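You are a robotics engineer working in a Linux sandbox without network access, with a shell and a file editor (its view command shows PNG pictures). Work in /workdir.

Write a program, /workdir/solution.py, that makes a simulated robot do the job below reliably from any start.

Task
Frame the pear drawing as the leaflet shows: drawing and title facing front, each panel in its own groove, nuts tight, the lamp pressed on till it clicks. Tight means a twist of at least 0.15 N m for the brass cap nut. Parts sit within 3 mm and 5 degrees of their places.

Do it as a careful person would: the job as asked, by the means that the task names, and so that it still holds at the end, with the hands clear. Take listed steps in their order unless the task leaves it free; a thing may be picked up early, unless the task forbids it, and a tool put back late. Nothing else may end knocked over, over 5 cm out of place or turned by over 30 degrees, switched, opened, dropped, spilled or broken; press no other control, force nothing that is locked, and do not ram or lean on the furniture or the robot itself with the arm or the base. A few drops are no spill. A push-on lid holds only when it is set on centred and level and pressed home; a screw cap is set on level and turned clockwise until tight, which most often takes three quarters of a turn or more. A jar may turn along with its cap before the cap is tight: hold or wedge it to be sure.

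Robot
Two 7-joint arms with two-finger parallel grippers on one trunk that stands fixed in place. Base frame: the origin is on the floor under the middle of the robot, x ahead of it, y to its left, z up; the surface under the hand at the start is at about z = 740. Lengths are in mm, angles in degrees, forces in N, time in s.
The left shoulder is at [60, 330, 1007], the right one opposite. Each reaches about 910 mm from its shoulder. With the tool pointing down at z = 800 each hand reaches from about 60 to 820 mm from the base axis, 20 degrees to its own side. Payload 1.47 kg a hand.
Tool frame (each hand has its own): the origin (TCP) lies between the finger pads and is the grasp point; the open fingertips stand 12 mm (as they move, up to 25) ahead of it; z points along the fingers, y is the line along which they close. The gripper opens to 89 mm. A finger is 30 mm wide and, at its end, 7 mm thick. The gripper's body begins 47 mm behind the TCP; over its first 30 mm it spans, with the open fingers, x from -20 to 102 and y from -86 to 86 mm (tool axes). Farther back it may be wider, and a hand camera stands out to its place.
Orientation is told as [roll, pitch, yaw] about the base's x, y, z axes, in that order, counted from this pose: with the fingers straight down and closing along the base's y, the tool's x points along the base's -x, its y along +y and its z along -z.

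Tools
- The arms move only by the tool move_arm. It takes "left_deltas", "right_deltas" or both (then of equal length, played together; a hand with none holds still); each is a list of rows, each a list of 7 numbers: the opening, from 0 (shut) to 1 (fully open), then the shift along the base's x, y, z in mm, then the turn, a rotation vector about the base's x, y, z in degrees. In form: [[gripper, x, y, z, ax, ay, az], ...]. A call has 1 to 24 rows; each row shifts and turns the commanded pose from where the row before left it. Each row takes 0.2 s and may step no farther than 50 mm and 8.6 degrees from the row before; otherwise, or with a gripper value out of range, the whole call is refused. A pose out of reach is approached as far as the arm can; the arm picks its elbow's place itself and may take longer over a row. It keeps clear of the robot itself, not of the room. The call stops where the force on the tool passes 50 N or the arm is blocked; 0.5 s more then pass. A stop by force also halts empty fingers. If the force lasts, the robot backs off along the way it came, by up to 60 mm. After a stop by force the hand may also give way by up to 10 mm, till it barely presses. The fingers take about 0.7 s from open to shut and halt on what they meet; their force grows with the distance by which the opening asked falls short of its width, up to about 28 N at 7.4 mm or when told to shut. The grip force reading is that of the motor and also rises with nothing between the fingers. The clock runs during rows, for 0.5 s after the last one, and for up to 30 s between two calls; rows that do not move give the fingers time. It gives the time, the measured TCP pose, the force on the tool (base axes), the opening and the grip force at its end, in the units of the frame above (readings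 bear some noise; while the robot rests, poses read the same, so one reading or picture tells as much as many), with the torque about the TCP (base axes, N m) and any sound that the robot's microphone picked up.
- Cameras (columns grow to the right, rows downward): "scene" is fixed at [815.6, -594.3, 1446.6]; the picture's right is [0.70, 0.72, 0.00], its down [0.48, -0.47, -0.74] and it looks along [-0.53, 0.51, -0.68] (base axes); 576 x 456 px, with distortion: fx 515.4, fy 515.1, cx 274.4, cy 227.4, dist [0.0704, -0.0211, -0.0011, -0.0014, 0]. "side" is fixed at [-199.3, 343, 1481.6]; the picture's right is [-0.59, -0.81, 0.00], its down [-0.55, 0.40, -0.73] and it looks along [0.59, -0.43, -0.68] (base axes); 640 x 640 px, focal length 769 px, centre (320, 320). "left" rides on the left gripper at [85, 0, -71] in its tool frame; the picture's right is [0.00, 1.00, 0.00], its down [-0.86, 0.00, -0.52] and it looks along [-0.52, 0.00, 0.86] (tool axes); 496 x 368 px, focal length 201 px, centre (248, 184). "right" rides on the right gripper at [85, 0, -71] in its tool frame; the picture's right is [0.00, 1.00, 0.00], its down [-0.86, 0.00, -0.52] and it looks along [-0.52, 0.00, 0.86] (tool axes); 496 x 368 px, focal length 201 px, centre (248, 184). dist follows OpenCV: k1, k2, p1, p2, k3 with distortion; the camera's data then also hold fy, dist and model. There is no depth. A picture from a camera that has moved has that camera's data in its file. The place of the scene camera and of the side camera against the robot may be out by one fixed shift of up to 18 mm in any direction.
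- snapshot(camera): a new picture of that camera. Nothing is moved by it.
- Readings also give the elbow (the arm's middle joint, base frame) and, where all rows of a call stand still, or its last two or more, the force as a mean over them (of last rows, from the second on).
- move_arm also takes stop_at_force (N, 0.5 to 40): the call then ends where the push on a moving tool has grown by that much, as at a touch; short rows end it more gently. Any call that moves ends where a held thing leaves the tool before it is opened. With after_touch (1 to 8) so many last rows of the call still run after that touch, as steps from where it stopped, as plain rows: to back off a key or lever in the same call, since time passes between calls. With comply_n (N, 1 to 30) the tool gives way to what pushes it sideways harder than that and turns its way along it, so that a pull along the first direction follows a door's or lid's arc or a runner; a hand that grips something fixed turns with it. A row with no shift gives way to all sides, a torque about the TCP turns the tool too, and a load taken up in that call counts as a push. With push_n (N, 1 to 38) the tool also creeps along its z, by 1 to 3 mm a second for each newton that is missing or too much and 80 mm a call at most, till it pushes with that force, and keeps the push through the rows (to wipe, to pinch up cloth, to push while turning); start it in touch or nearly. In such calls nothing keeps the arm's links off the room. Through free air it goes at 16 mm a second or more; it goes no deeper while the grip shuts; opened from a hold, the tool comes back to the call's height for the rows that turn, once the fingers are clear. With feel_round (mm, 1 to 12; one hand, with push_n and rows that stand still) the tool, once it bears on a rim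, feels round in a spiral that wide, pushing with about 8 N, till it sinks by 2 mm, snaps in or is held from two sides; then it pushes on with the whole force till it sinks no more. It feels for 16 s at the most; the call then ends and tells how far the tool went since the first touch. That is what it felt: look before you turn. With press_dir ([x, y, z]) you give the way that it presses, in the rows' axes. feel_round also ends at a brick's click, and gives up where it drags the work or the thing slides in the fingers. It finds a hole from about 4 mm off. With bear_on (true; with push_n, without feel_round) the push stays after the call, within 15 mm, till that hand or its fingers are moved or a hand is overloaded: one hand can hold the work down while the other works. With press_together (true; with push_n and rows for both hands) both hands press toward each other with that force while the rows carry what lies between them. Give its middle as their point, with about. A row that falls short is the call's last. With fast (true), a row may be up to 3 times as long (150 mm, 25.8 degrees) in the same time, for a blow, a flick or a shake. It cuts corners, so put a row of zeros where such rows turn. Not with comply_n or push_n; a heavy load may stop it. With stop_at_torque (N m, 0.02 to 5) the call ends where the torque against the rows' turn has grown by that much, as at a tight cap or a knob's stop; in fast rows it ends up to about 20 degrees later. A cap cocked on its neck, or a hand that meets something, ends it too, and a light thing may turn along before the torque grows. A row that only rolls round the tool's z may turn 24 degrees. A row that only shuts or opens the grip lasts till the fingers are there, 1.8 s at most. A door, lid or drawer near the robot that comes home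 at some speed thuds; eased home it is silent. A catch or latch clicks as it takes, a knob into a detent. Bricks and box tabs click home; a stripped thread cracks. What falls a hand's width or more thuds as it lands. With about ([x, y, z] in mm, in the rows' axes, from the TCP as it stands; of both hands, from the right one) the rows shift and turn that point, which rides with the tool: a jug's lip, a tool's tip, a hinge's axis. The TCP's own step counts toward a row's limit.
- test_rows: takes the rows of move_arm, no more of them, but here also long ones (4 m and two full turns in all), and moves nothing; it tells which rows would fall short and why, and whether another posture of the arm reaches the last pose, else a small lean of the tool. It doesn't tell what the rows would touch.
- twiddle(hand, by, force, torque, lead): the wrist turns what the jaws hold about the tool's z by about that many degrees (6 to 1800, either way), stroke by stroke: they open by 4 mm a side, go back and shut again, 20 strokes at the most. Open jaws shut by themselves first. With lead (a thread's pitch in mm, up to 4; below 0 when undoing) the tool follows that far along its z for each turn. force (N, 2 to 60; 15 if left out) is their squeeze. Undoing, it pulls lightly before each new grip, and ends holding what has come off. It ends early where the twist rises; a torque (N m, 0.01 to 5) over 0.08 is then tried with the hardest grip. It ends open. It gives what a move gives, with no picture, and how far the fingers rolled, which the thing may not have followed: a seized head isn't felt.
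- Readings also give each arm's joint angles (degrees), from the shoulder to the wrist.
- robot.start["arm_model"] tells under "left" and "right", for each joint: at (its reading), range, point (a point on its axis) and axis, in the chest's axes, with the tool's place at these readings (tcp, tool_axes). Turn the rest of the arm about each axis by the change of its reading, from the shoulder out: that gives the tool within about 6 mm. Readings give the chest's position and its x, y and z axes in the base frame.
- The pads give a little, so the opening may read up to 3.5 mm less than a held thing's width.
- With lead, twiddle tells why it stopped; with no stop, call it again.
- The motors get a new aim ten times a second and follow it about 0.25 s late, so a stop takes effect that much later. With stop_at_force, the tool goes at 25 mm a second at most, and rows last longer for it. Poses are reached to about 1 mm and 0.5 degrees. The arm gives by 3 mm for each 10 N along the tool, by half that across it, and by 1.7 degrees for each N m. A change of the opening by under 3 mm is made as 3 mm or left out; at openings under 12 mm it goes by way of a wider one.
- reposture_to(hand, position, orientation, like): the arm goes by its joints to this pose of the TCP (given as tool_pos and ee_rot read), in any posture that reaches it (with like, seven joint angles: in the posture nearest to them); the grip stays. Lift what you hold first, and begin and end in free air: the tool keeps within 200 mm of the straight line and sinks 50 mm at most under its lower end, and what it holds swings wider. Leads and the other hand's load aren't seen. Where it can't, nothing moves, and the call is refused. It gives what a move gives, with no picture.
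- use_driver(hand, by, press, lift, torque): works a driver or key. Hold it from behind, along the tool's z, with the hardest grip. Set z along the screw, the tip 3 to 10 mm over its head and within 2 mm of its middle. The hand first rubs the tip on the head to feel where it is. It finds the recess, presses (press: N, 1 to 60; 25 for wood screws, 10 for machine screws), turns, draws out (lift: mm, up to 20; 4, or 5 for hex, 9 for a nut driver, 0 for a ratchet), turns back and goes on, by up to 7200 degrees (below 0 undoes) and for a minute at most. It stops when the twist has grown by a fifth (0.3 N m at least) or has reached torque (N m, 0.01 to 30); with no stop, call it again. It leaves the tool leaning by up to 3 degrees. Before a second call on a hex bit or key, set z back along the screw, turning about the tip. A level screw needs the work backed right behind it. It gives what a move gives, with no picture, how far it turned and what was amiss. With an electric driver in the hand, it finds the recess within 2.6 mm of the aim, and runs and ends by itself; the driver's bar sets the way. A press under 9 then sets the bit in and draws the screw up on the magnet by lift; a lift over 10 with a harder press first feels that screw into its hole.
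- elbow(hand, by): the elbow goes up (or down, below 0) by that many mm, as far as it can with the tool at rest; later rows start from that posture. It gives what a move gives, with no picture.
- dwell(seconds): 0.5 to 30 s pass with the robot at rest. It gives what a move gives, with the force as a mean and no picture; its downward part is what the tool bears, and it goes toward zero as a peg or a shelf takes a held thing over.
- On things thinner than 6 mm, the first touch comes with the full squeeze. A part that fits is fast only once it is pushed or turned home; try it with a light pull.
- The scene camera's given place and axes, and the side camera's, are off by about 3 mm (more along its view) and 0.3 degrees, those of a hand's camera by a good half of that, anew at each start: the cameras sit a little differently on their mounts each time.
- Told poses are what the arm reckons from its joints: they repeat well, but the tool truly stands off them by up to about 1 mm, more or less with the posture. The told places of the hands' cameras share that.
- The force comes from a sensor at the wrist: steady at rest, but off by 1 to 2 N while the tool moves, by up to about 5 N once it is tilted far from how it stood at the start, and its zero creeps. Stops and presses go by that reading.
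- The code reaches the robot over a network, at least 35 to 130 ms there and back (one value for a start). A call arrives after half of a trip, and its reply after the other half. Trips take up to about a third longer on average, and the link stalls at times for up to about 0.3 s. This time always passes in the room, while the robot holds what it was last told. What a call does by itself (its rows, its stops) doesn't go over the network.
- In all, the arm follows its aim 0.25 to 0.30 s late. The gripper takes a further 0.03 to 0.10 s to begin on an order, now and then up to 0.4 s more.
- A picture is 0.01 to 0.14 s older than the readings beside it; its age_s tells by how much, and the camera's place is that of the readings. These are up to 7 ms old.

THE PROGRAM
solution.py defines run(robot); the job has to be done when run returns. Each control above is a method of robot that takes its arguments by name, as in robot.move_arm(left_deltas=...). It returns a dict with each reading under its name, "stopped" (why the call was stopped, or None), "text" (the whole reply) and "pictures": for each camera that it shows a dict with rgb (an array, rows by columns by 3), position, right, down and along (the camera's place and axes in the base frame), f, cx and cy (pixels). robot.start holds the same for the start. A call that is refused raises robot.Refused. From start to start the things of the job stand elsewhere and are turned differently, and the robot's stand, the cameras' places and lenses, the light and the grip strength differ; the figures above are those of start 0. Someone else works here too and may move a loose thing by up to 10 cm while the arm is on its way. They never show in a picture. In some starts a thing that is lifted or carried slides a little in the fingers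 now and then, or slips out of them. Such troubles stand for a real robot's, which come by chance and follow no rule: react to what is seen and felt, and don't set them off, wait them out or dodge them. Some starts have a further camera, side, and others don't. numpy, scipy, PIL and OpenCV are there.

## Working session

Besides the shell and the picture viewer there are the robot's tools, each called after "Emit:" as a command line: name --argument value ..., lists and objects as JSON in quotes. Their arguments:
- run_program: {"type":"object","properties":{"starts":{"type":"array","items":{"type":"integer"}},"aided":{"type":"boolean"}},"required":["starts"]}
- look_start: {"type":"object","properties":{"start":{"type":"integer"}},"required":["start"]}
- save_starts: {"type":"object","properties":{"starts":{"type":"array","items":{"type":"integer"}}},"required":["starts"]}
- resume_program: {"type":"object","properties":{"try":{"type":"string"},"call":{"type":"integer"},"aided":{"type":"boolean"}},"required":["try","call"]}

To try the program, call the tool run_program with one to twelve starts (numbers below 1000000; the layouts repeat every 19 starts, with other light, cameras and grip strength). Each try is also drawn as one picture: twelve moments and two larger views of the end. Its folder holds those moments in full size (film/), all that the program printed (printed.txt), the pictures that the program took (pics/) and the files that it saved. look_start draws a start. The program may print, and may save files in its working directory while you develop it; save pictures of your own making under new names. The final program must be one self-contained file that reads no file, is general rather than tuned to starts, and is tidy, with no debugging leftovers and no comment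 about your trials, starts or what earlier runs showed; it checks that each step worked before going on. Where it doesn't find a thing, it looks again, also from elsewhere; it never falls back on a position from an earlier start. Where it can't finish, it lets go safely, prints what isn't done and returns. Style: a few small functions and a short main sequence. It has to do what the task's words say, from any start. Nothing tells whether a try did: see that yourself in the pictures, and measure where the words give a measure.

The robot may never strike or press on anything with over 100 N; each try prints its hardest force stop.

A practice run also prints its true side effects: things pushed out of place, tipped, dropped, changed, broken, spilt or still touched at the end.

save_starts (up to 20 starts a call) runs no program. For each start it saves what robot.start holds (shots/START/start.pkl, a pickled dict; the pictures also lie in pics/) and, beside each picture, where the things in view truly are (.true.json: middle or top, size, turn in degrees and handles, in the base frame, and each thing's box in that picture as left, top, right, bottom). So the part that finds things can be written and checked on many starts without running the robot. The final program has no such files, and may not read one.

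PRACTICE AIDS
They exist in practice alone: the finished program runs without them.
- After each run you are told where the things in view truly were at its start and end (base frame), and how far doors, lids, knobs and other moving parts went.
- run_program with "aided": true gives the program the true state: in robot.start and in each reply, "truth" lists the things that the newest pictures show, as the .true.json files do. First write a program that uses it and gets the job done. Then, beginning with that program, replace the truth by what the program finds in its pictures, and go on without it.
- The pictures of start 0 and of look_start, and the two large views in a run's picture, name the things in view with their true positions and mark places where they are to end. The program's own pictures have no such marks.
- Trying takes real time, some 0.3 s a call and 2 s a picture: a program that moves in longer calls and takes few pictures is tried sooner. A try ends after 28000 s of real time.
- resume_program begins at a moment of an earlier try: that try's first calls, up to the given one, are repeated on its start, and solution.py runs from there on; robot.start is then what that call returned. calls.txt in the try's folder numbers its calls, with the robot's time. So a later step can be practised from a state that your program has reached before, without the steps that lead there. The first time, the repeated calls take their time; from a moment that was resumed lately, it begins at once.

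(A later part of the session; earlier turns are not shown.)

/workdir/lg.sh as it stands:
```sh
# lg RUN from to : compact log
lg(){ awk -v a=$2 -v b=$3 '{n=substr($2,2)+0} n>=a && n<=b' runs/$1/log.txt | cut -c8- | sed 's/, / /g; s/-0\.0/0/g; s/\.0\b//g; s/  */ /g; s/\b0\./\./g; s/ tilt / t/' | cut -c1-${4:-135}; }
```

Emit:
run_program --starts '[62,63,64,65,66,67,68,69,70,71,72,73]'

```text
start 62: the program ran to its end; ended at 1294 s after 462 calls; force stops 0; side effects: none; picture: runs/041_start62/film.png
truly, at the start (base frame, mm): short bottom rail middle [367.0, 34.0, 754.0], turned -103.0 degrees; grooved post middle [689.0, -286.0, 818.0], turned 172.0 degrees; grooved post middle [679.0, -381.0, 828.0], turned 63.0 degrees; clear pane middle [523.0, 190.0, 824.0], turned -90.0 degrees; window mount middle [437.0, 190.0, 824.0], turned -90.0 degrees; pear drawing middle [478.0, 190.0, 824.0], turned -90.0 degrees; backing board middle [568.0, 190.0, 824.0], turned -90.0 degrees; long top rail middle [370.0, -240.0, 767.0], turned -90.0 degrees; lamp arm middle [555.0, -450.0, 778.0], turned -90.0 degrees; title plate middle [360.0, 195.0, 763.0], turned -90.0 degrees; brass cap nut middle [470.0, -295.0, 756.0], turned -90.0 degrees; brass cap nut middle [470.0, -355.0, 756.0], turned -90.0 degrees; picture lamp middle [417.0, -448.0, 754.0], turned 8.0 degrees; frame plinth middle [500.0, -95.0, 762.0], turned -90.0 degrees; green parts board middle [465.0, -95.0, 758.0], turned -90.0 degrees; framing leaflet middle [789.0, -185.0, 873.0], turned -96.0 degrees
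truly, at the end (base frame, mm): short bottom rail middle [505.0, -95.0, 776.0], turned -90.0 degrees; grooved post middle [505.0, 11.0, 857.0], turned -91.0 degrees; grooved post middle [505.0, -201.0, 857.0], turned 89.0 degrees; clear pane middle [494.0, -94.0, 858.0], turned -90.0 degrees; window mount middle [502.0, -94.0, 858.0], turned -90.0 degrees; pear drawing middle [509.0, -94.0, 858.0], turned -90.0 degrees; backing board middle [517.0, -94.0, 858.0], turned -90.0 degrees; long top rail middle [505.0, -95.0, 954.0], turned -90.0 degrees; lamp arm middle [485.0, -95.0, 978.0], turned -90.0 degrees; title plate middle [470.0, -95.0, 774.0], turned -90.0 degrees; brass cap nut middle [505.0, 11.0, 959.0], turned -85.0 degrees; brass cap nut middle [505.0, -201.0, 959.0], turned -83.0 degrees; picture lamp middle [466.0, -95.0, 1005.0], turned 92.0 degrees
Trouble: the pear drawing slipped out of the fingers
The drawing is framed.

start 63: the program ran to its end; ended at 1251 s after 474 calls; force stops 0; side effects: none; picture: runs/041_start63/film.png
truly, at the start (base frame, mm): short bottom rail middle [370.0, 115.0, 754.0], turned -90.0 degrees; grooved post middle [609.0, -210.0, 849.0], turned -11.0 degrees; grooved post middle [325.0, -337.0, 757.0], turned -83.0 degrees; clear pane middle [523.0, 290.0, 824.0], turned -90.0 degrees; window mount middle [437.0, 290.0, 824.0], turned -90.0 degrees; pear drawing middle [478.0, 290.0, 824.0], turned -90.0 degrees; backing board middle [568.0, 290.0, 824.0], turned -90.0 degrees; long top rail middle [348.0, -168.0, 767.0], turned 102.0 degrees; lamp arm middle [555.0, -350.0, 778.0], turned -90.0 degrees; title plate middle [360.0, 295.0, 763.0], turned -90.0 degrees; brass cap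 nut middle [460.0, -207.0, 756.0], turned -80.0 degrees; brass cap nut middle [470.0, -255.0, 756.0], turned -90.0 degrees; picture lamp middle [420.0, -330.0, 754.0], turned -90.0 degrees; frame plinth middle [500.0, 5.0, 762.0], turned -90.0 degrees; green parts board middle [465.0, 5.0, 758.0], turned -90.0 degrees; framing leaflet middle [803.0, 4.0, 873.0], turned -105.0 degrees
truly, at the end (base frame, mm): short bottom rail middle [505.0, 5.0, 776.0], turned -90.0 degrees; grooved post middle [505.0, 111.0, 857.0], turned -91.0 degrees; grooved post middle [505.0, -101.0, 857.0], turned 89.0 degrees; clear pane middle [494.0, 6.0, 858.0], turned -90.0 degrees; window mount middle [501.0, 6.0, 858.0], turned -90.0 degrees; pear drawing middle [509.0, 6.0, 858.0], turned -90.0 degrees; backing board middle [516.0, 5.0, 858.0], turned -90.0 degrees; long top rail middle [505.0, 6.0, 954.0], turned 90.0 degrees; lamp arm middle [485.0, 6.0, 978.0], turned -90.0 degrees; title plate middle [469.0, 5.0, 774.0], turned -90.0 degrees; brass cap nut middle [505.0, -101.0, 959.0], turned -104.0 degrees; brass cap nut middle [505.0, 111.0, 959.0], turned -80.0 degrees; picture lamp middle [466.0, 6.0, 1005.0], turned -88.0 degrees
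Trouble: the short rail slipped out of the fingers
The drawing is framed.

start 64: the program ran to its end; ended at 1453 s after 527 calls; force stops 0; side effects: none; picture: runs/041_start64/film.png
truly, at the start (base frame, mm): short bottom rail middle [559.0, -4.0, 754.0], turned -81.0 degrees; grooved post middle [266.0, -233.0, 757.0], turned -1.0 degrees; grooved post middle [378.0, -273.0, 775.0], turned -34.0 degrees; clear pane middle [473.0, 240.0, 824.0], turned -90.0 degrees; window mount middle [387.0, 240.0, 824.0], turned -90.0 degrees; pear drawing middle [428.0, 240.0, 824.0], turned -90.0 degrees; backing board middle [518.0, 240.0, 824.0], turned -90.0 degrees; long top rail middle [320.0, -190.0, 767.0], turned -90.0 degrees; lamp arm middle [505.0, -400.0, 778.0], turned -90.0 degrees; title plate middle [310.0, 245.0, 763.0], turned -90.0 degrees; brass cap nut middle [420.0, -245.0, 756.0], turned -90.0 degrees; picture lamp middle [370.0, -380.0, 754.0], turned -90.0 degrees; frame plinth middle [450.0, -45.0, 762.0], turned -90.0 degrees; green parts board middle [415.0, -45.0, 758.0], turned -90.0 degrees; framing leaflet middle [745.0, 40.0, 873.0], turned -100.0 degrees
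truly, at the end (base frame, mm): short bottom rail middle [454.0, -44.0, 776.0], turned -90.0 degrees; grooved post middle [454.0, 62.0, 857.0], turned -91.0 degrees; grooved post middle [453.0, -150.0, 857.0], turned 89.0 degrees; clear pane middle [443.0, -44.0, 858.0], turned -90.0 degrees; window mount middle [450.0, -45.0, 858.0], turned -90.0 degrees; pear drawing middle [458.0, -45.0, 858.0], turned -90.0 degrees; backing board middle [465.0, -45.0, 858.0], turned -90.0 degrees; long top rail middle [454.0, -44.0, 954.0], turned -90.0 degrees; title plate middle [418.0, -44.0, 774.0], turned -89.0 degrees; brass cap nut middle [453.0, -150.0, 959.0], turned -114.0 degrees; picture lamp middle [415.0, -44.0, 1005.0], turned -88.0 degrees
Trouble: the nut is not in sight
The drawing is framed.

start 65: the program ran to its end; ended at 1423 s after 571 calls; force stops 0; side effects: none; picture: runs/041_start65/film.png
truly, at the start (base frame, mm): short bottom rail middle [320.0, 115.0, 754.0], turned -90.0 degrees; grooved post middle [517.0, -389.0, 757.0], turned 115.0 degrees; grooved post middle [467.0, -289.0, 849.0], turned 116.0 degrees; clear pane middle [477.0, 290.0, 824.0], turned -90.0 degrees; window mount middle [387.0, 290.0, 824.0], turned -90.0 degrees; pear drawing middle [432.0, 290.0, 824.0], turned -90.0 degrees; backing board middle [522.0, 290.0, 824.0], turned -90.0 degrees; long top rail middle [292.0, -173.0, 767.0], turned 103.0 degrees; lamp arm middle [505.0, -350.0, 778.0], turned -90.0 degrees; title plate middle [310.0, 295.0, 763.0], turned -90.0 degrees; brass cap nut middle [420.0, -195.0, 756.0], turned -90.0 degrees; brass cap nut middle [420.0, -255.0, 756.0], turned -90.0 degrees; picture lamp middle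 [373.0, -347.0, 754.0], turned 21.0 degrees; frame plinth middle [450.0, 5.0, 762.0], turned -90.0 degrees; green parts board middle [415.0, 5.0, 758.0], turned -90.0 degrees; framing leaflet middle [707.0, 63.0, 873.0], turned -98.0 degrees
truly, at the end (base frame, mm): short bottom rail middle [455.0, 5.0, 776.0], turned -90.0 degrees; grooved post middle [455.0, -101.0, 857.0], turned 89.0 degrees; grooved post middle [455.0, 110.0, 857.0], turned -91.0 degrees; clear pane middle [444.0, 5.0, 858.0], turned -90.0 degrees; window mount middle [452.0, 4.0, 858.0], turned -90.0 degrees; pear drawing middle [459.0, 4.0, 858.0], turned -90.0 degrees; backing board middle [467.0, 4.0, 858.0], turned -90.0 degrees; long top rail middle [455.0, 5.0, 954.0], turned 90.0 degrees; lamp arm middle [435.0, 5.0, 978.0], turned -90.0 degrees; title plate middle [419.0, 5.0, 774.0], turned -89.0 degrees; brass cap nut middle [455.0, -101.0, 959.0], turned -114.0 degrees; brass cap nut middle [455.0, 110.0, 959.0], turned -20.0 degrees; picture lamp middle [416.0, 5.0, 1005.0], turned 92.0 degrees
Trouble: the short rail slipped out of the fingers
Trouble: the nut slipped out of the fingers
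The drawing is framed.

start 66: the program ran to its end; ended at 1283 s after 491 calls; force stops 0; side effects: none; picture: runs/041_start66/film.png
truly, at the start (base frame, mm): short bottom rail middle [246.0, 42.0, 754.0], turned -109.0 degrees; grooved post middle [592.0, -297.0, 815.0], turned 54.0 degrees; grooved post middle [591.0, -223.0, 816.0], turned -174.0 degrees; clear pane middle [423.0, 240.0, 824.0], turned -90.0 degrees; window mount middle [337.0, 240.0, 824.0], turned -90.0 degrees; pear drawing middle [378.0, 240.0, 824.0], turned -90.0 degrees; backing board middle [468.0, 240.0, 824.0], turned -90.0 degrees; long top rail middle [266.0, -342.0, 767.0], turned -88.0 degrees; lamp arm middle [455.0, -400.0, 778.0], turned -90.0 degrees; title plate middle [260.0, 245.0, 763.0], turned -90.0 degrees; brass cap nut middle [370.0, -245.0, 756.0], turned -90.0 degrees; brass cap nut middle [370.0, -305.0, 756.0], turned -90.0 degrees; picture lamp middle [320.0, -380.0, 754.0], turned -90.0 degrees; frame plinth middle [400.0, -45.0, 762.0], turned -90.0 degrees; framing leaflet middle [675.0, -87.0, 873.0], turned -86.0 degrees; green parts board middle [365.0, -45.0, 758.0], turned -90.0 degrees
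truly, at the end (base frame, mm): short bottom rail middle [406.0, -45.0, 776.0], turned -90.0 degrees; grooved post middle [405.0, -151.0, 857.0], turned 89.0 degrees; grooved post middle [405.0, 61.0, 857.0], turned -91.0 degrees; clear pane middle [394.0, -45.0, 858.0], turned -90.0 degrees; window mount middle [402.0, -45.0, 858.0], turned -90.0 degrees; pear drawing middle [409.0, -45.0, 858.0], turned -90.0 degrees; backing board middle [417.0, -45.0, 858.0], turned -90.0 degrees; long top rail middle [405.0, -44.0, 954.0], turned -90.0 degrees; lamp arm middle [385.0, -44.0, 978.0], turned -90.0 degrees; title plate middle [369.0, -44.0, 774.0], turned -90.0 degrees; brass cap nut middle [405.0, -151.0, 959.0], turned -115.0 degrees; brass cap nut middle [405.0, 61.0, 959.0], turned -52.0 degrees; picture lamp middle [366.0, -44.0, 1005.0], turned -90.0 degrees
The drawing is framed.

start 67: the program ran to its end; ended at 1448 s after 548 calls; force stops 0; side effects: none; picture: runs/041_start67/film.png
truly, at the start (base frame, mm): short bottom rail middle [259.0, 149.0, 753.0], turned -90.0 degrees; grooved post middle [515.0, -205.0, 853.0], turned -90.0 degrees; grooved post middle [436.0, -355.0, 757.0], turned 130.0 degrees; clear pane middle [473.0, 290.0, 824.0], turned -90.0 degrees; window mount middle [387.0, 290.0, 824.0], turned -90.0 degrees; pear drawing middle [428.0, 290.0, 824.0], turned -90.0 degrees; backing board middle [518.0, 290.0, 824.0], turned -90.0 degrees; long top rail middle [320.0, -140.0, 767.0], turned -90.0 degrees; lamp arm middle [505.0, -350.0, 778.0], turned -90.0 degrees; title plate middle [310.0, 295.0, 763.0], turned -90.0 degrees; brass cap nut middle [420.0, -195.0, 756.0], turned -90.0 degrees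; brass cap nut middle [433.0, -253.0, 756.0], turned 134.0 degrees; picture lamp middle [370.0, -330.0, 754.0], turned -90.0 degrees; frame plinth middle [450.0, 5.0, 762.0], turned -90.0 degrees; green parts board middle [415.0, 5.0, 758.0], turned -90.0 degrees; framing leaflet middle [714.0, 131.0, 873.0], turned -93.0 degrees
truly, at the end (base frame, mm): short bottom rail middle [455.0, 5.0, 776.0], turned -90.0 degrees; grooved post middle [455.0, 111.0, 857.0], turned -91.0 degrees; grooved post middle [455.0, -100.0, 857.0], turned 90.0 degrees; clear pane middle [444.0, 5.0, 858.0], turned -90.0 degrees; window mount middle [451.0, 5.0, 858.0], turned -90.0 degrees; pear drawing middle [459.0, 5.0, 858.0], turned -90.0 degrees; backing board middle [466.0, 5.0, 858.0], turned -90.0 degrees; long top rail middle [455.0, 5.0, 954.0], turned -90.0 degrees; lamp arm middle [435.0, 5.0, 978.0], turned -90.0 degrees; title plate middle [419.0, 5.0, 774.0], turned -90.0 degrees; brass cap nut middle [455.0, -100.0, 959.0], turned -114.0 degrees; brass cap nut middle [455.0, 111.0, 959.0], turned 149.0 degrees; picture lamp middle [415.0, 5.0, 1005.0], turned -88.0 degrees
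Trouble: the nut slipped out of the fingers
Trouble: the nut slipped out of the fingers
The drawing is framed.

start 68: the program ran to its end; ended at 1348 s after 551 calls; force stops 0; side effects: none; picture: runs/041_start68/film.png
truly, at the start (base frame, mm): short bottom rail middle [320.0, 115.0, 754.0], turned -90.0 degrees; grooved post middle [578.0, -51.0, 755.0], turned -180.0 degrees; grooved post middle [372.0, -248.0, 766.0], turned -127.0 degrees; clear pane middle [473.0, 290.0, 824.0], turned -90.0 degrees; window mount middle [387.0, 290.0, 824.0], turned -90.0 degrees; pear drawing middle [428.0, 290.0, 824.0], turned -90.0 degrees; backing board middle [518.0, 290.0, 824.0], turned -90.0 degrees; long top rail middle [288.0, -367.0, 767.0], turned -105.0 degrees; lamp arm middle [505.0, -350.0, 778.0], turned -90.0 degrees; title plate middle [310.0, 295.0, 763.0], turned -90.0 degrees; brass cap nut middle [413.0, -176.0, 756.0], turned -126.0 degrees; brass cap nut middle [421.0, -254.0, 756.0], turned -90.0 degrees; picture lamp middle [370.0, -330.0, 754.0], turned -90.0 degrees; frame plinth middle [450.0, 5.0, 762.0], turned -90.0 degrees; framing leaflet middle [710.0, 64.0, 873.0], turned -91.0 degrees; green parts board middle [415.0, 5.0, 758.0], turned -90.0 degrees
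truly, at the end (base frame, mm): short bottom rail middle [455.0, 5.0, 776.0], turned -90.0 degrees; grooved post middle [455.0, 112.0, 857.0], turned -91.0 degrees; grooved post middle [455.0, -101.0, 857.0], turned 89.0 degrees; clear pane middle [444.0, 5.0, 858.0], turned -90.0 degrees; window mount middle [451.0, 5.0, 858.0], turned -90.0 degrees; pear drawing middle [459.0, 5.0, 858.0], turned -90.0 degrees; backing board middle [466.0, 5.0, 858.0], turned -90.0 degrees; long top rail middle [455.0, 5.0, 954.0], turned -90.0 degrees; lamp arm middle [435.0, 5.0, 978.0], turned -90.0 degrees; title plate middle [419.0, 6.0, 774.0], turned -89.0 degrees; brass cap nut middle [455.0, 112.0, 959.0], turned -150.0 degrees; brass cap nut middle [455.0, -101.0, 959.0], turned -84.0 degrees; picture lamp middle [416.0, 5.0, 1005.0], turned -87.0 degrees
The drawing is framed.

start 69: the program ran to its end; ended at 1344 s after 505 calls; force stops 0; side effects: none; picture: runs/041_start69/film.png
truly, at the start (base frame, mm): short bottom rail middle [238.0, 121.0, 754.0], turned 92.0 degrees; grooved post middle [408.0, -237.0, 849.0], turned 169.0 degrees; grooved post middle [318.0, -199.0, 757.0], turned -168.0 degrees; clear pane middle [423.0, 290.0, 824.0], turned -90.0 degrees; window mount middle [337.0, 290.0, 824.0], turned -90.0 degrees; pear drawing middle [378.0, 290.0, 824.0], turned -90.0 degrees; backing board middle [468.0, 290.0, 824.0], turned -90.0 degrees; long top rail middle [270.0, -140.0, 767.0], turned -90.0 degrees; lamp arm middle [455.0, -350.0, 778.0], turned -90.0 degrees; title plate middle [260.0, 295.0, 763.0], turned -90.0 degrees; brass cap nut middle [370.0, -195.0, 756.0], turned -90.0 degrees; brass cap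 nut middle [370.0, -255.0, 756.0], turned -90.0 degrees; picture lamp middle [353.0, -319.0, 754.0], turned 30.0 degrees; frame plinth middle [400.0, 5.0, 762.0], turned -90.0 degrees; green parts board middle [365.0, 5.0, 758.0], turned -90.0 degrees; framing leaflet middle [703.0, 84.0, 873.0], turned -79.0 degrees
truly, at the end (base frame, mm): short bottom rail middle [405.0, 5.0, 776.0], turned 90.0 degrees; grooved post middle [405.0, -101.0, 857.0], turned 89.0 degrees; grooved post middle [405.0, 111.0, 857.0], turned -91.0 degrees; clear pane middle [394.0, 5.0, 858.0], turned -90.0 degrees; window mount middle [401.0, 5.0, 858.0], turned -90.0 degrees; pear drawing middle [409.0, 5.0, 858.0], turned -90.0 degrees; backing board middle [416.0, 5.0, 858.0], turned -90.0 degrees; long top rail middle [405.0, 5.0, 954.0], turned -90.0 degrees; lamp arm middle [385.0, 5.0, 978.0], turned -90.0 degrees; title plate middle [369.0, 5.0, 774.0], turned -90.0 degrees; brass cap nut middle [405.0, -101.0, 959.0], turned -114.0 degrees; brass cap nut middle [405.0, 111.0, 959.0], turned -54.0 degrees; picture lamp middle [366.0, 5.0, 1005.0], turned 91.0 degrees
Trouble: the long rail slipped out of the fingers
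The drawing is framed.

start 70: the program ran to its end; ended at 1344 s after 539 calls; force stops 0; side effects: none; picture: runs/041_start70/film.png
truly, at the start (base frame, mm): short bottom rail middle [596.0, 179.0, 754.0], turned -102.0 degrees; grooved post middle [421.0, -48.0, 849.0], turned 155.0 degrees; grooved post middle [572.0, -213.0, 766.0], turned -90.0 degrees; clear pane middle [523.0, 390.0, 824.0], turned -90.0 degrees; window mount middle [437.0, 390.0, 824.0], turned -90.0 degrees; pear drawing middle [478.0, 390.0, 824.0], turned -90.0 degrees; backing board middle [568.0, 390.0, 824.0], turned -90.0 degrees; long top rail middle [370.0, -40.0, 767.0], turned -90.0 degrees; lamp arm middle [555.0, -250.0, 778.0], turned -89.0 degrees; title plate middle [360.0, 395.0, 763.0], turned -90.0 degrees; brass cap nut middle [470.0, -95.0, 756.0], turned -90.0 degrees; brass cap nut middle [470.0, -155.0, 756.0], turned -90.0 degrees; picture lamp middle [420.0, -230.0, 754.0], turned -90.0 degrees; frame plinth middle [500.0, 105.0, 762.0], turned -90.0 degrees; green parts board middle [465.0, 105.0, 758.0], turned -90.0 degrees; framing leaflet middle [799.0, 47.0, 873.0], turned -90.0 degrees
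truly, at the end (base frame, mm): short bottom rail middle [506.0, 105.0, 776.0], turned -90.0 degrees; grooved post middle [505.0, 211.0, 857.0], turned -91.0 degrees; grooved post middle [505.0, -1.0, 857.0], turned 89.0 degrees; clear pane middle [494.0, 106.0, 858.0], turned -90.0 degrees; window mount middle [502.0, 105.0, 858.0], turned -90.0 degrees; pear drawing middle [509.0, 105.0, 858.0], turned -90.0 degrees; backing board middle [517.0, 105.0, 858.0], turned -90.0 degrees; long top rail middle [505.0, 105.0, 954.0], turned -90.0 degrees; lamp arm middle [485.0, 105.0, 978.0], turned -90.0 degrees; title plate middle [469.0, 106.0, 774.0], turned -89.0 degrees; brass cap nut middle [505.0, -1.0, 959.0], turned -114.0 degrees; brass cap nut middle [505.0, 211.0, 959.0], turned -83.0 degrees; picture lamp middle [466.0, 104.0, 1005.0], turned -90.0 degrees
The drawing is framed.

start 71: the program ran to its end; ended at 1774 s after 612 calls; force stops 0; side effects: none; picture: runs/041_start71/film.png
truly, at the start (base frame, mm): short bottom rail middle [298.0, 148.0, 754.0], turned -123.0 degrees; grooved post middle [464.0, -37.0, 779.0], turned -131.0 degrees; grooved post middle [372.0, -171.0, 849.0], turned 152.0 degrees; clear pane middle [473.0, 340.0, 824.0], turned -90.0 degrees; window mount middle [387.0, 340.0, 824.0], turned -90.0 degrees; pear drawing middle [428.0, 340.0, 824.0], turned -90.0 degrees; backing board middle [518.0, 340.0, 824.0], turned -90.0 degrees; long top rail middle [320.0, -90.0, 767.0], turned -90.0 degrees; lamp arm middle [505.0, -300.0, 778.0], turned -90.0 degrees; title plate middle [310.0, 345.0, 763.0], turned -90.0 degrees; brass cap nut middle [420.0, -145.0, 756.0], turned -90.0 degrees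; brass cap nut middle [420.0, -205.0, 756.0], turned -90.0 degrees; picture lamp middle [370.0, -280.0, 754.0], turned -90.0 degrees; frame plinth middle [450.0, 55.0, 762.0], turned -90.0 degrees; green parts board middle [415.0, 55.0, 758.0], turned -90.0 degrees; framing leaflet middle [707.0, -50.0, 873.0], turned -86.0 degrees
truly, at the end (base frame, mm): short bottom rail middle [455.0, 55.0, 776.0], turned -90.0 degrees; grooved post middle [455.0, -51.0, 857.0], turned 89.0 degrees; grooved post middle [455.0, 161.0, 857.0], turned -91.0 degrees; clear pane middle [444.0, 55.0, 858.0], turned -90.0 degrees; window mount middle [451.0, 55.0, 858.0], turned -90.0 degrees; pear drawing middle [459.0, 55.0, 858.0], turned -90.0 degrees; backing board middle [466.0, 55.0, 858.0], turned -90.0 degrees; long top rail middle [455.0, 55.0, 954.0], turned -90.0 degrees; lamp arm middle [435.0, 54.0, 978.0], turned -90.0 degrees; title plate middle [385.0, 164.0, 747.0], turned -81.0 degrees; brass cap nut middle [455.0, -51.0, 959.0], turned -114.0 degrees; brass cap nut middle [455.0, 161.0, 959.0], turned -73.0 degrees; picture lamp middle [416.0, 54.0, 1005.0], turned -91.0 degrees
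Trouble: the title slipped out of the fingers
Trouble: no hand can take the title
Trouble: no hand can take the title
Trouble: no hand can take the title
Trouble: no hand can take the title
Trouble: no hand can take the title
Trouble: no hand can take the title
Trouble: no hand can take the title
Trouble: no hand can take the title
Trouble: no hand can take the title
Not done: title

start 72: the program ran to its end; ended at 1842 s after 647 calls; force stops 0; side effects: none; picture: runs/041_start72/film.png
truly, at the start (base frame, mm): short bottom rail middle [270.0, 65.0, 754.0], turned -90.0 degrees; grooved post middle [538.0, -96.0, 755.0], turned -180.0 degrees; grooved post middle [606.0, -375.0, 752.0], turned 169.0 degrees; clear pane middle [423.0, 240.0, 824.0], turned -90.0 degrees; window mount middle [337.0, 240.0, 824.0], turned -90.0 degrees; pear drawing middle [378.0, 240.0, 824.0], turned -90.0 degrees; backing board middle [468.0, 240.0, 824.0], turned -90.0 degrees; long top rail middle [239.0, -192.0, 767.0], turned 88.0 degrees; lamp arm middle [455.0, -400.0, 778.0], turned -90.0 degrees; title plate middle [260.0, 245.0, 763.0], turned -90.0 degrees; brass cap nut middle [356.0, -252.0, 756.0], turned -47.0 degrees; brass cap nut middle [370.0, -305.0, 756.0], turned -90.0 degrees; picture lamp middle [320.0, -380.0, 754.0], turned -90.0 degrees; frame plinth middle [400.0, -45.0, 762.0], turned -90.0 degrees; green parts board middle [365.0, -45.0, 758.0], turned -90.0 degrees; framing leaflet middle [673.0, -115.0, 873.0], turned -100.0 degrees
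truly, at the end (base frame, mm): short bottom rail middle [405.0, -45.0, 776.0], turned -90.0 degrees; grooved post middle [405.0, 61.0, 857.0], turned -91.0 degrees; grooved post middle [405.0, -151.0, 857.0], turned 89.0 degrees; clear pane middle [394.0, -45.0, 858.0], turned -90.0 degrees; window mount middle [402.0, -45.0, 858.0], turned -90.0 degrees; pear drawing middle [409.0, -45.0, 858.0], turned -90.0 degrees; backing board middle [416.0, -45.0, 858.0], turned -90.0 degrees; long top rail middle [405.0, -45.0, 954.0], turned 90.0 degrees; lamp arm middle [385.0, -45.0, 978.0], turned -90.0 degrees; title plate middle [292.0, 101.0, 747.0], turned -52.0 degrees; brass cap nut middle [405.0, -151.0, 959.0], turned -71.0 degrees; brass cap nut middle [405.0, 61.0, 959.0], turned -50.0 degrees; picture lamp middle [366.0, -45.0, 1005.0], turned -89.0 degrees
Trouble: the title slipped out of the fingers
Trouble: no hand can take the title
Trouble: no hand can take the title
Trouble: no hand can take the title
Trouble: no hand can take the title
Trouble: no hand can take the title
Trouble: no hand can take the title
Trouble: no hand can take the title
Trouble: no hand can take the title
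Trouble: no hand can take the title
Not done: title

start 73: the program did not end by itself; ended at 233 s after 97 calls; force stops 0; side effects: frame right is still touched; picture: runs/041_start73/film.png
truly, at the start (base frame, mm): short bottom rail middle [249.0, 25.0, 754.0], turned -80.0 degrees; grooved post middle [465.0, -255.0, 853.0], turned -90.0 degrees; grooved post middle [477.0, -373.0, 766.0], turned -92.0 degrees; clear pane middle [423.0, 240.0, 824.0], turned -90.0 degrees; window mount middle [337.0, 240.0, 824.0], turned -90.0 degrees; pear drawing middle [378.0, 240.0, 824.0], turned -90.0 degrees; backing board middle [468.0, 240.0, 824.0], turned -90.0 degrees; long top rail middle [234.0, -264.0, 767.0], turned 107.0 degrees; lamp arm middle [455.0, -400.0, 778.0], turned -90.0 degrees; title plate middle [260.0, 245.0, 763.0], turned -90.0 degrees; brass cap nut middle [389.0, -245.0, 756.0], turned 150.0 degrees; brass cap nut middle [370.0, -305.0, 756.0], turned -90.0 degrees; picture lamp middle [322.0, -363.0, 754.0], turned 91.0 degrees; frame plinth middle [400.0, -45.0, 762.0], turned -90.0 degrees; green parts board middle [365.0, -45.0, 758.0], turned -90.0 degrees; framing leaflet middle [687.0, -81.0, 873.0], turned -89.0 degrees
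truly, at the end (base frame, mm): short bottom rail middle [405.0, -45.0, 776.0], turned -90.0 degrees; grooved post middle [405.0, -151.0, 857.0], turned 90.0 degrees; grooved post middle [406.0, 61.0, 899.0], turned -90.0 degrees; clear pane middle [423.0, 240.0, 824.0], turned -90.0 degrees; window mount middle [337.0, 240.0, 824.0], turned -90.0 degrees; pear drawing middle [378.0, 240.0, 824.0], turned -90.0 degrees; backing board middle [468.0, 240.0, 824.0], turned -90.0 degrees; long top rail middle [234.0, -264.0, 767.0], turned 107.0 degrees; lamp arm middle [455.0, -400.0, 778.0], turned -90.0 degrees; title plate middle [260.0, 245.0, 763.0], turned -90.0 degrees; brass cap nut middle [389.0, -245.0, 756.0], turned 150.0 degrees; brass cap nut middle [370.0, -305.0, 756.0], turned -90.0 degrees; picture lamp middle [322.0, -363.0, 754.0], turned 91.0 degrees; framing leaflet middle [687.0, -81.0, 873.0], turned -89.0 degrees; green parts board middle [365.0, -45.0, 758.0], turned -90.0 degrees; frame plinth middle [400.0, -45.0, 762.0], turned -90.0 degrees
```

```bash
cd /workdir; ls runs | tail -15; wc -l src/*.py; . ./lg.sh; tail -5 runs/041_start73/log.txt | cut -c1-250; tail -5 runs/041_start73/printed.txt | cut -c1-250
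```

```text
038_start61
039_start59
040_start59
041_start62
041_start63
041_start64
041_start65
041_start66
041_start67
041_start68
041_start69
041_start70
041_start71
041_start72
041_start73
  226 src/a_geom.py
  109 src/b_kit.py
  335 src/c_vision.py
   98 src/d_arm.py
  218 src/e_hand.py
  217 src/f_scene.py
  207 src/g_plan.py
  308 src/h_work.py
 1718 total
   204 #82   meas d [-0.2, -0.4, -0.2, -0.0, 0.0, -0.2] goal [0.2, 0.4, 0.0] off [0.1, -0.2, 0.2, -0.1, -0.1, -0.0] sup [0.57, 0.69] 
   204 #84   grooves [1.0, 0.0]
   204 #84 PLAN post right c25 w22 lean 45/45 tip[-4.0, 0.0, 133.0] to post [405.0, 60.0, 754.0] (8s, real 1182)
   216 #88   seen [0.0, 0.4, -0.1, -0.1, -0.2, 0.2] support 0.66
   220 #92   seen [0.4, -0.7, -0.1, -0.1, -0.1, 0.2] support 0.51
```

```bash
cd /workdir; cat src/g_plan.py
```

```text
# ---------------------------------------------------------------- choosing grasps

PLAY = 12  # how much wider than a part the fingers come to it
APPROACH = 60  # how far back along the fingers that way begins
PAD = np.array([(x, 0, z) for x in range(-14, 15, 2) for z in range(-35, 0, 2)])
REST, RACK = Seat("rest", (0, 0, 0), 0, "table", gap=1), Seat("rack", (0, 0, 0), 26, "table", gap=8)
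TURN_OVER = Seat("rest", (0, 0, 0), 4.5, "table", ALL_ROUND, gap=10.5)  # slanting fingers reach below a nut
WORK_ROOM = box(130, 330, (0, 300))  # round the plinth; nothing is put down there


@dataclass
class Plan:
    """How a part gets from where it lies to a seat or a rest."""
    cost: float
    hand: Hand
    part: Thing
    tool: np.ndarray  # in the part's frame
    width: float
    seat: Seat
    goal: np.ndarray
    postures: list  # to come to the part in, and to hover over the goal in


def fingertip_poses(half, across):
    """Poses of the fingertips' middle that straddle a box: from all round, at several places and depths."""
    poses = []
    for turn, y in itertools.product(range(0, 360, 5 if half @ across > 25 else 15), (across, -across)):
        T = pose(turn=turn * across) @ aimed((0, 0, 0), np.roll(across, 1), y)
        extent = np.abs(T[:3, 0]) @ half
        for x in np.linspace(-1, 1, 9) * max(0.8 * extent, 12):
            near = np.clip(x, -0.9 * extent, 0.9 * extent)
            entry = 400 * first_hit(apply(T, (near, 0, -200)), apply(T, [(near, 0, 200)]), [np.diag([*half, 1])])[0] - 200
            poses += [T @ pose((x, 0, entry + depth)) for depth in (5, 8, 11, 13, 14, 17, 20, 26, 34)]
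    return np.array(poses)


@functools.cache
def grasps(shape, up):
    """For each way across a shape: its width, tool poses in the shape's frame, and how poorly each holds.

    A good hold has much of the pads on the part, near its middle and well below the side that is up."""
    half = np.diag(shape.boxes[0])[:3]
    if shape is NUT:
        holds = [(0, 0, 6.3), *itertools.product(range(0, 360, 15), (-7.3, 7.3), (6.3, 3.5, 0.5))]
        tips = np.array([pose(8 * Z, turn * Z) @ pose(turn=(180 + lean) * Y) @ pose((aside, 0, depth))
                         for lean, aside, depth in holds for turn in ALL_ROUND])
        poorness = np.repeat([abs(aside) + (6.3 - depth) ** 2 for _, aside, depth in holds], len(ALL_ROUND))
        return [(2 * half[0], tips @ pose(-fingertip(2 * half[0]) * Z), poorness)]
    ways = []
    for across in np.eye(3)[:2][half[:2] < 33]:
        width, tips = 2 * half @ across, pose(shape.middle) @ fingertip_poses(half, across)
        pads = apply(tips, PAD)
        on, deep = [(np.abs(pads + by * unit(np.array(up)) - shape.middle) < half - 1.5 * (half > 5)).all(-1) for by in (0, 9)]
        area, contact = 4.0 * on.sum(1) + 1, (pads * on[..., None]).sum(1) / (on.sum(1)[:, None] + 1e-9)
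        poorness = 200 / np.sqrt(area) + (norm(contact[:, :2]) / 10) ** 2 + (norm(contact - shape.middle) / 25) ** 2
        poorness += 100 / np.sqrt(4 * deep.sum(1) + 10)
        tools = tips @ pose(-fingertip(width) * Z)
        ok = (area > 20) & (hand_room(tools, width, [], shape.boxes) > 3.9)
        ways.append((width, tools[ok], poorness[ok]))
    return ways


def hand_room(tools, width, rises, obstacles):
    """How free the hand is as it comes open to each tool pose, and shut at these heights over it."""
    room = np.full(len(tools), 10.0)
    stations = [(tools @ pose(-back * Z), width + PLAY) for back in (0, 20, 45)] + [(raised(tools, rise), width) for rise in rises]
    for poses, opening in stations:
        k = np.flatnonzero(room > 0)
        room[k] = np.minimum(room[k], separation(poses[k, None] @ hand_boxes(opening), obstacles, 10))
    return room


def end_cost(tools, width, rise, obstacles):
    """What it costs to hold a part with these tool poses at one end of its way: for the tool's lean and for lack of room.

    Heights are known best, so the fingers need less room below them than beside them."""
    lean = angle(tools[:, :3, 2], -Z)
    k = np.flatnonzero(lean < 95)
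    room = np.zeros(len(tools))
    room[k] = hand_room(raised(tools[k], 4), width, np.linspace(0, rise - 4, 2 + int(rise // 50)), obstacles)
    k = np.flatnonzero((room > 2) & (room < 5.5))
    room[k] *= hand_room(tools[k], width, [0], obstacles) > 1.5
    return np.where(room > 2, (lean / 30) ** 2 + 10 / np.maximum(room, 1), np.inf)


def arm_cost(hand, paths, obstacles):
    """The postures in which to begin the paths, and what they cost for lack of room and for a strained wrist."""
    q, free = hand.postures(paths, NO_BOXES, obstacles)
    strain = np.abs(q[:, 2]) / 40 + 3 * (q[:, 6] / 150) ** 4 + 2 * (q[:, 4] / 120) ** 2 + 8 * np.exp(-(q[:, 5] / 15) ** 2)
    return q, np.where(free > 6, ((ROOM - free) / 6) ** 2 + strain, np.inf)


def shortlist(tools, cost):
    """Of the tool poses that aren't much dearer than the cheapest, the best two of those that are turned alike."""
    order, kinds = np.argsort(cost), {}
    for k in order[cost[order] < cost.min(initial=1e9) + 25]:
        kinds.setdefault((tools[k, :3, :3].round(2) + 0).tobytes(), []).append(k)
    return np.array([k for kind in kinds.values() for k in kind[:2]], int)


def lift_for(part):
    return 165 if part.name in PANELS else 45


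def best_plan(hands, part, start, places, ways=None):
    """The cheapest plan from the start (None: it is held already) to one of the places, each a seat and a pose."""
    plans = []
    for hand, (width, tools, poorness) in itertools.product(hands, ways or grasps(part.shape, tuple(start[2, :3].round()))):
        obstacles = hand.obstacles(part)
        at_start = poorness + (0 if start is None else end_cost(start @ tools, width, lift_for(part), obstacles))
        at_start += sum(3 * (plan.hand is hand) + 3 * (angle(tools[:, :3, 2], plan.tool[:3, 2]) < 10) for plan in part.tried)
        tools, at_start = tools[np.isfinite(at_start)], at_start[np.isfinite(at_start)]
        for seat, goal in places:
            down, rise = raised(goal, seat.gap), seat.depth + seat.hover - seat.gap
            cost = at_start + end_cost(down @ tools, width, rise, obstacles)
            if seat.name == "nut":  # it is screwed on about the tool's axis
                cost[tools[:, 2, 2] > -0.99] = np.inf
            k = shortlist(tools, cost)
            if not len(k):
                continue
            way_in = [seat.over(goal), seat.poised(goal, seat.hover - seat.lead), down]
            ends = [[T @ tools[k] for T in way_in] + [down @ tools[k] @ pose(-APPROACH * Z)]]
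            if start is not None:
                ends.insert(0, (start @ tools[k] @ pose(-APPROACH * Z), start @ tools[k], raised(start @ tools[k], lift_for(part))))
            postures, costs = zip(*[arm_cost(hand, np.stack(end, 1), obstacles) for end in ends])
            total = cost[k] + sum(costs) + norm(postures[0] - postures[-1]) / 100
            j = total.argmin()
            plans.append(Plan(total[j], hand, part, tools[k[j]], width, seat, goal, [q[j] for q in postures]))
    return cheapest(plans)


def cheapest(plans):
    return min((plan for plan in plans if plan and np.isfinite(plan.cost)), key=lambda plan: plan.cost, default=None)


def places_for(scene, name):
    return [place for seat in scene.empty() if seat.name == name for place in seat.places(scene.plinth.pose)]


def rests(scene, part):
    """Free places where the part could be put down, the handiest first."""
    shape, lies = part.shape, [pose(turn=turn * X) for turn in {POST: (0, 90, -90), NUT: (0, 90, 180)}.get(part.shape, [0])]
    spots = RANDOM.uniform((-190, -540, 0), (330, 540, 0), (8000, 3))
    poses = np.array([scene.board @ pose(spot, RANDOM.integers(24) * 15 * Z) @ lies[k % len(lies)] @ pose(-shape.middle)
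                      for k, spot in enumerate(spots)])
    corners = apply(poses, shape.corners)
    floors = scene.floor(corners.reshape(-1, 3)).reshape(len(poses), -1)
    poses[:, 2, 3] += floors[:, 0] - corners[..., 2].min(1)
    others = np.vstack([scene.others(part), [scene.plinth.pose @ WORK_ROOM]])
    room = separation(poses[:, None] @ shape.boxes, others, 45)
    ok = (room > 10) & (np.ptp(floors, axis=1) == 0) & (apply(inv(scene.board), corners)[..., 0].min(1) > TABLE_EDGE + 35)
    handiness = room - 0.1 * norm(apply(poses, [shape.middle])[:, 0, :2] - (440, 0)) + RANDOM.normal(0, 15, len(poses))
    return poses[ok][np.argsort(-handiness[ok])[:200]]


def rest_plan(hands, part, holder=None):
    """A plan to put the part down where it can best be taken on to its seat; the holder may have it in hand already.

    A post had better lie than stand; a toppled nut is set up by a quarter turn at a time."""
    scene, plans = hands[0].scene, []
    start, ways = (None, [(holder.span, inv(holder.hold)[None], np.zeros(1))]) if holder else (part.pose, None)
    seat, spots = (RACK, [scene.rack[part.name]]) if part.name in PANELS else (REST, rests(scene, part))
    if part.shape is NUT:
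        seat, spots = TURN_OVER, sorted(spots[:42], key=lambda rest: -round(rest[2, 2]))
    for k, rest in enumerate(spots):
        if plan := best_plan([holder] if holder else hands, part, start, seat.places(rest), ways):
            righted = [spot for spot in spots if seat is TURN_OVER and round(spot[2, 2] - rest[2, 2]) == 1]
            onward = best_plan(hands, part, rest, seat.places(righted[0]) if righted else places_for(scene, part.name))
            plan.cost += (onward.cost if onward else 200) + 60 * (rest[2, 2] if part.shape is POST else 1 - rest[2, 2])
            plans.append(plan)
        if sum(plan.cost < 200 for plan in plans) > (1 if seat is TURN_OVER else 10) or k > 40 and plans:
            break
    return cheapest(plans)


def in_the_way(scene, part, at, rise):
    """The loose things that the part meets as it rises from a pose."""
    boxes = np.array([raised(at, height) for height in np.linspace(0, rise, 6)])[:, None] @ part.shape.boxes
    gaps = [(thing, separation(boxes, thing.boxes)) for thing in scene.loose() if thing is not part]
    return [thing for thing, gap in gaps if gap.min() < (min(gap[0], 0) - 4 if at is part.pose else 3)]


def next_plan(hands, name):
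    """A plan to seat a part of this name, or first to move something out of the way or to a handier place."""
    scene = hands[0].scene
    parts = [part for part in scene.loose() if part.name == name]
    if not parts:
        raise Trouble(f"the {name} is not in sight")
    plans, hindrances = [], []
    for part, seat in itertools.product(parts, [seat for seat in scene.empty() if seat.name == name]):
        places = seat.places(scene.plinth.pose)
        on_top = in_the_way(scene, part, part.pose, lift_for(part))
        on_seat = in_the_way(scene, part, places[0][1], seat.depth + seat.hover)
        hindrances += on_top + on_seat
        if not on_top + on_seat:
            plans.append(best_plan(hands, part, part.pose, places))
    plans = list(filter(None, plans))
    if plans:
        return min(plans, key=lambda plan: 1.1 * plan.cost + min(
            [60] + [twin.cost for twin in plans if twin.part is not plan.part and twin.seat is not plan.seat]))
    neighbours = [thing for thing in scene.loose() if separation(thing.boxes[None], boxes_of(parts))[0] < 30]
    for thing in dict.fromkeys(hindrances + parts + neighbours):
        if not in_the_way(scene, thing, thing.pose, lift_for(thing)) and (plan := rest_plan(hands, thing)):
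            return plan
    raise Trouble(f"no hand can take the {name}")
```

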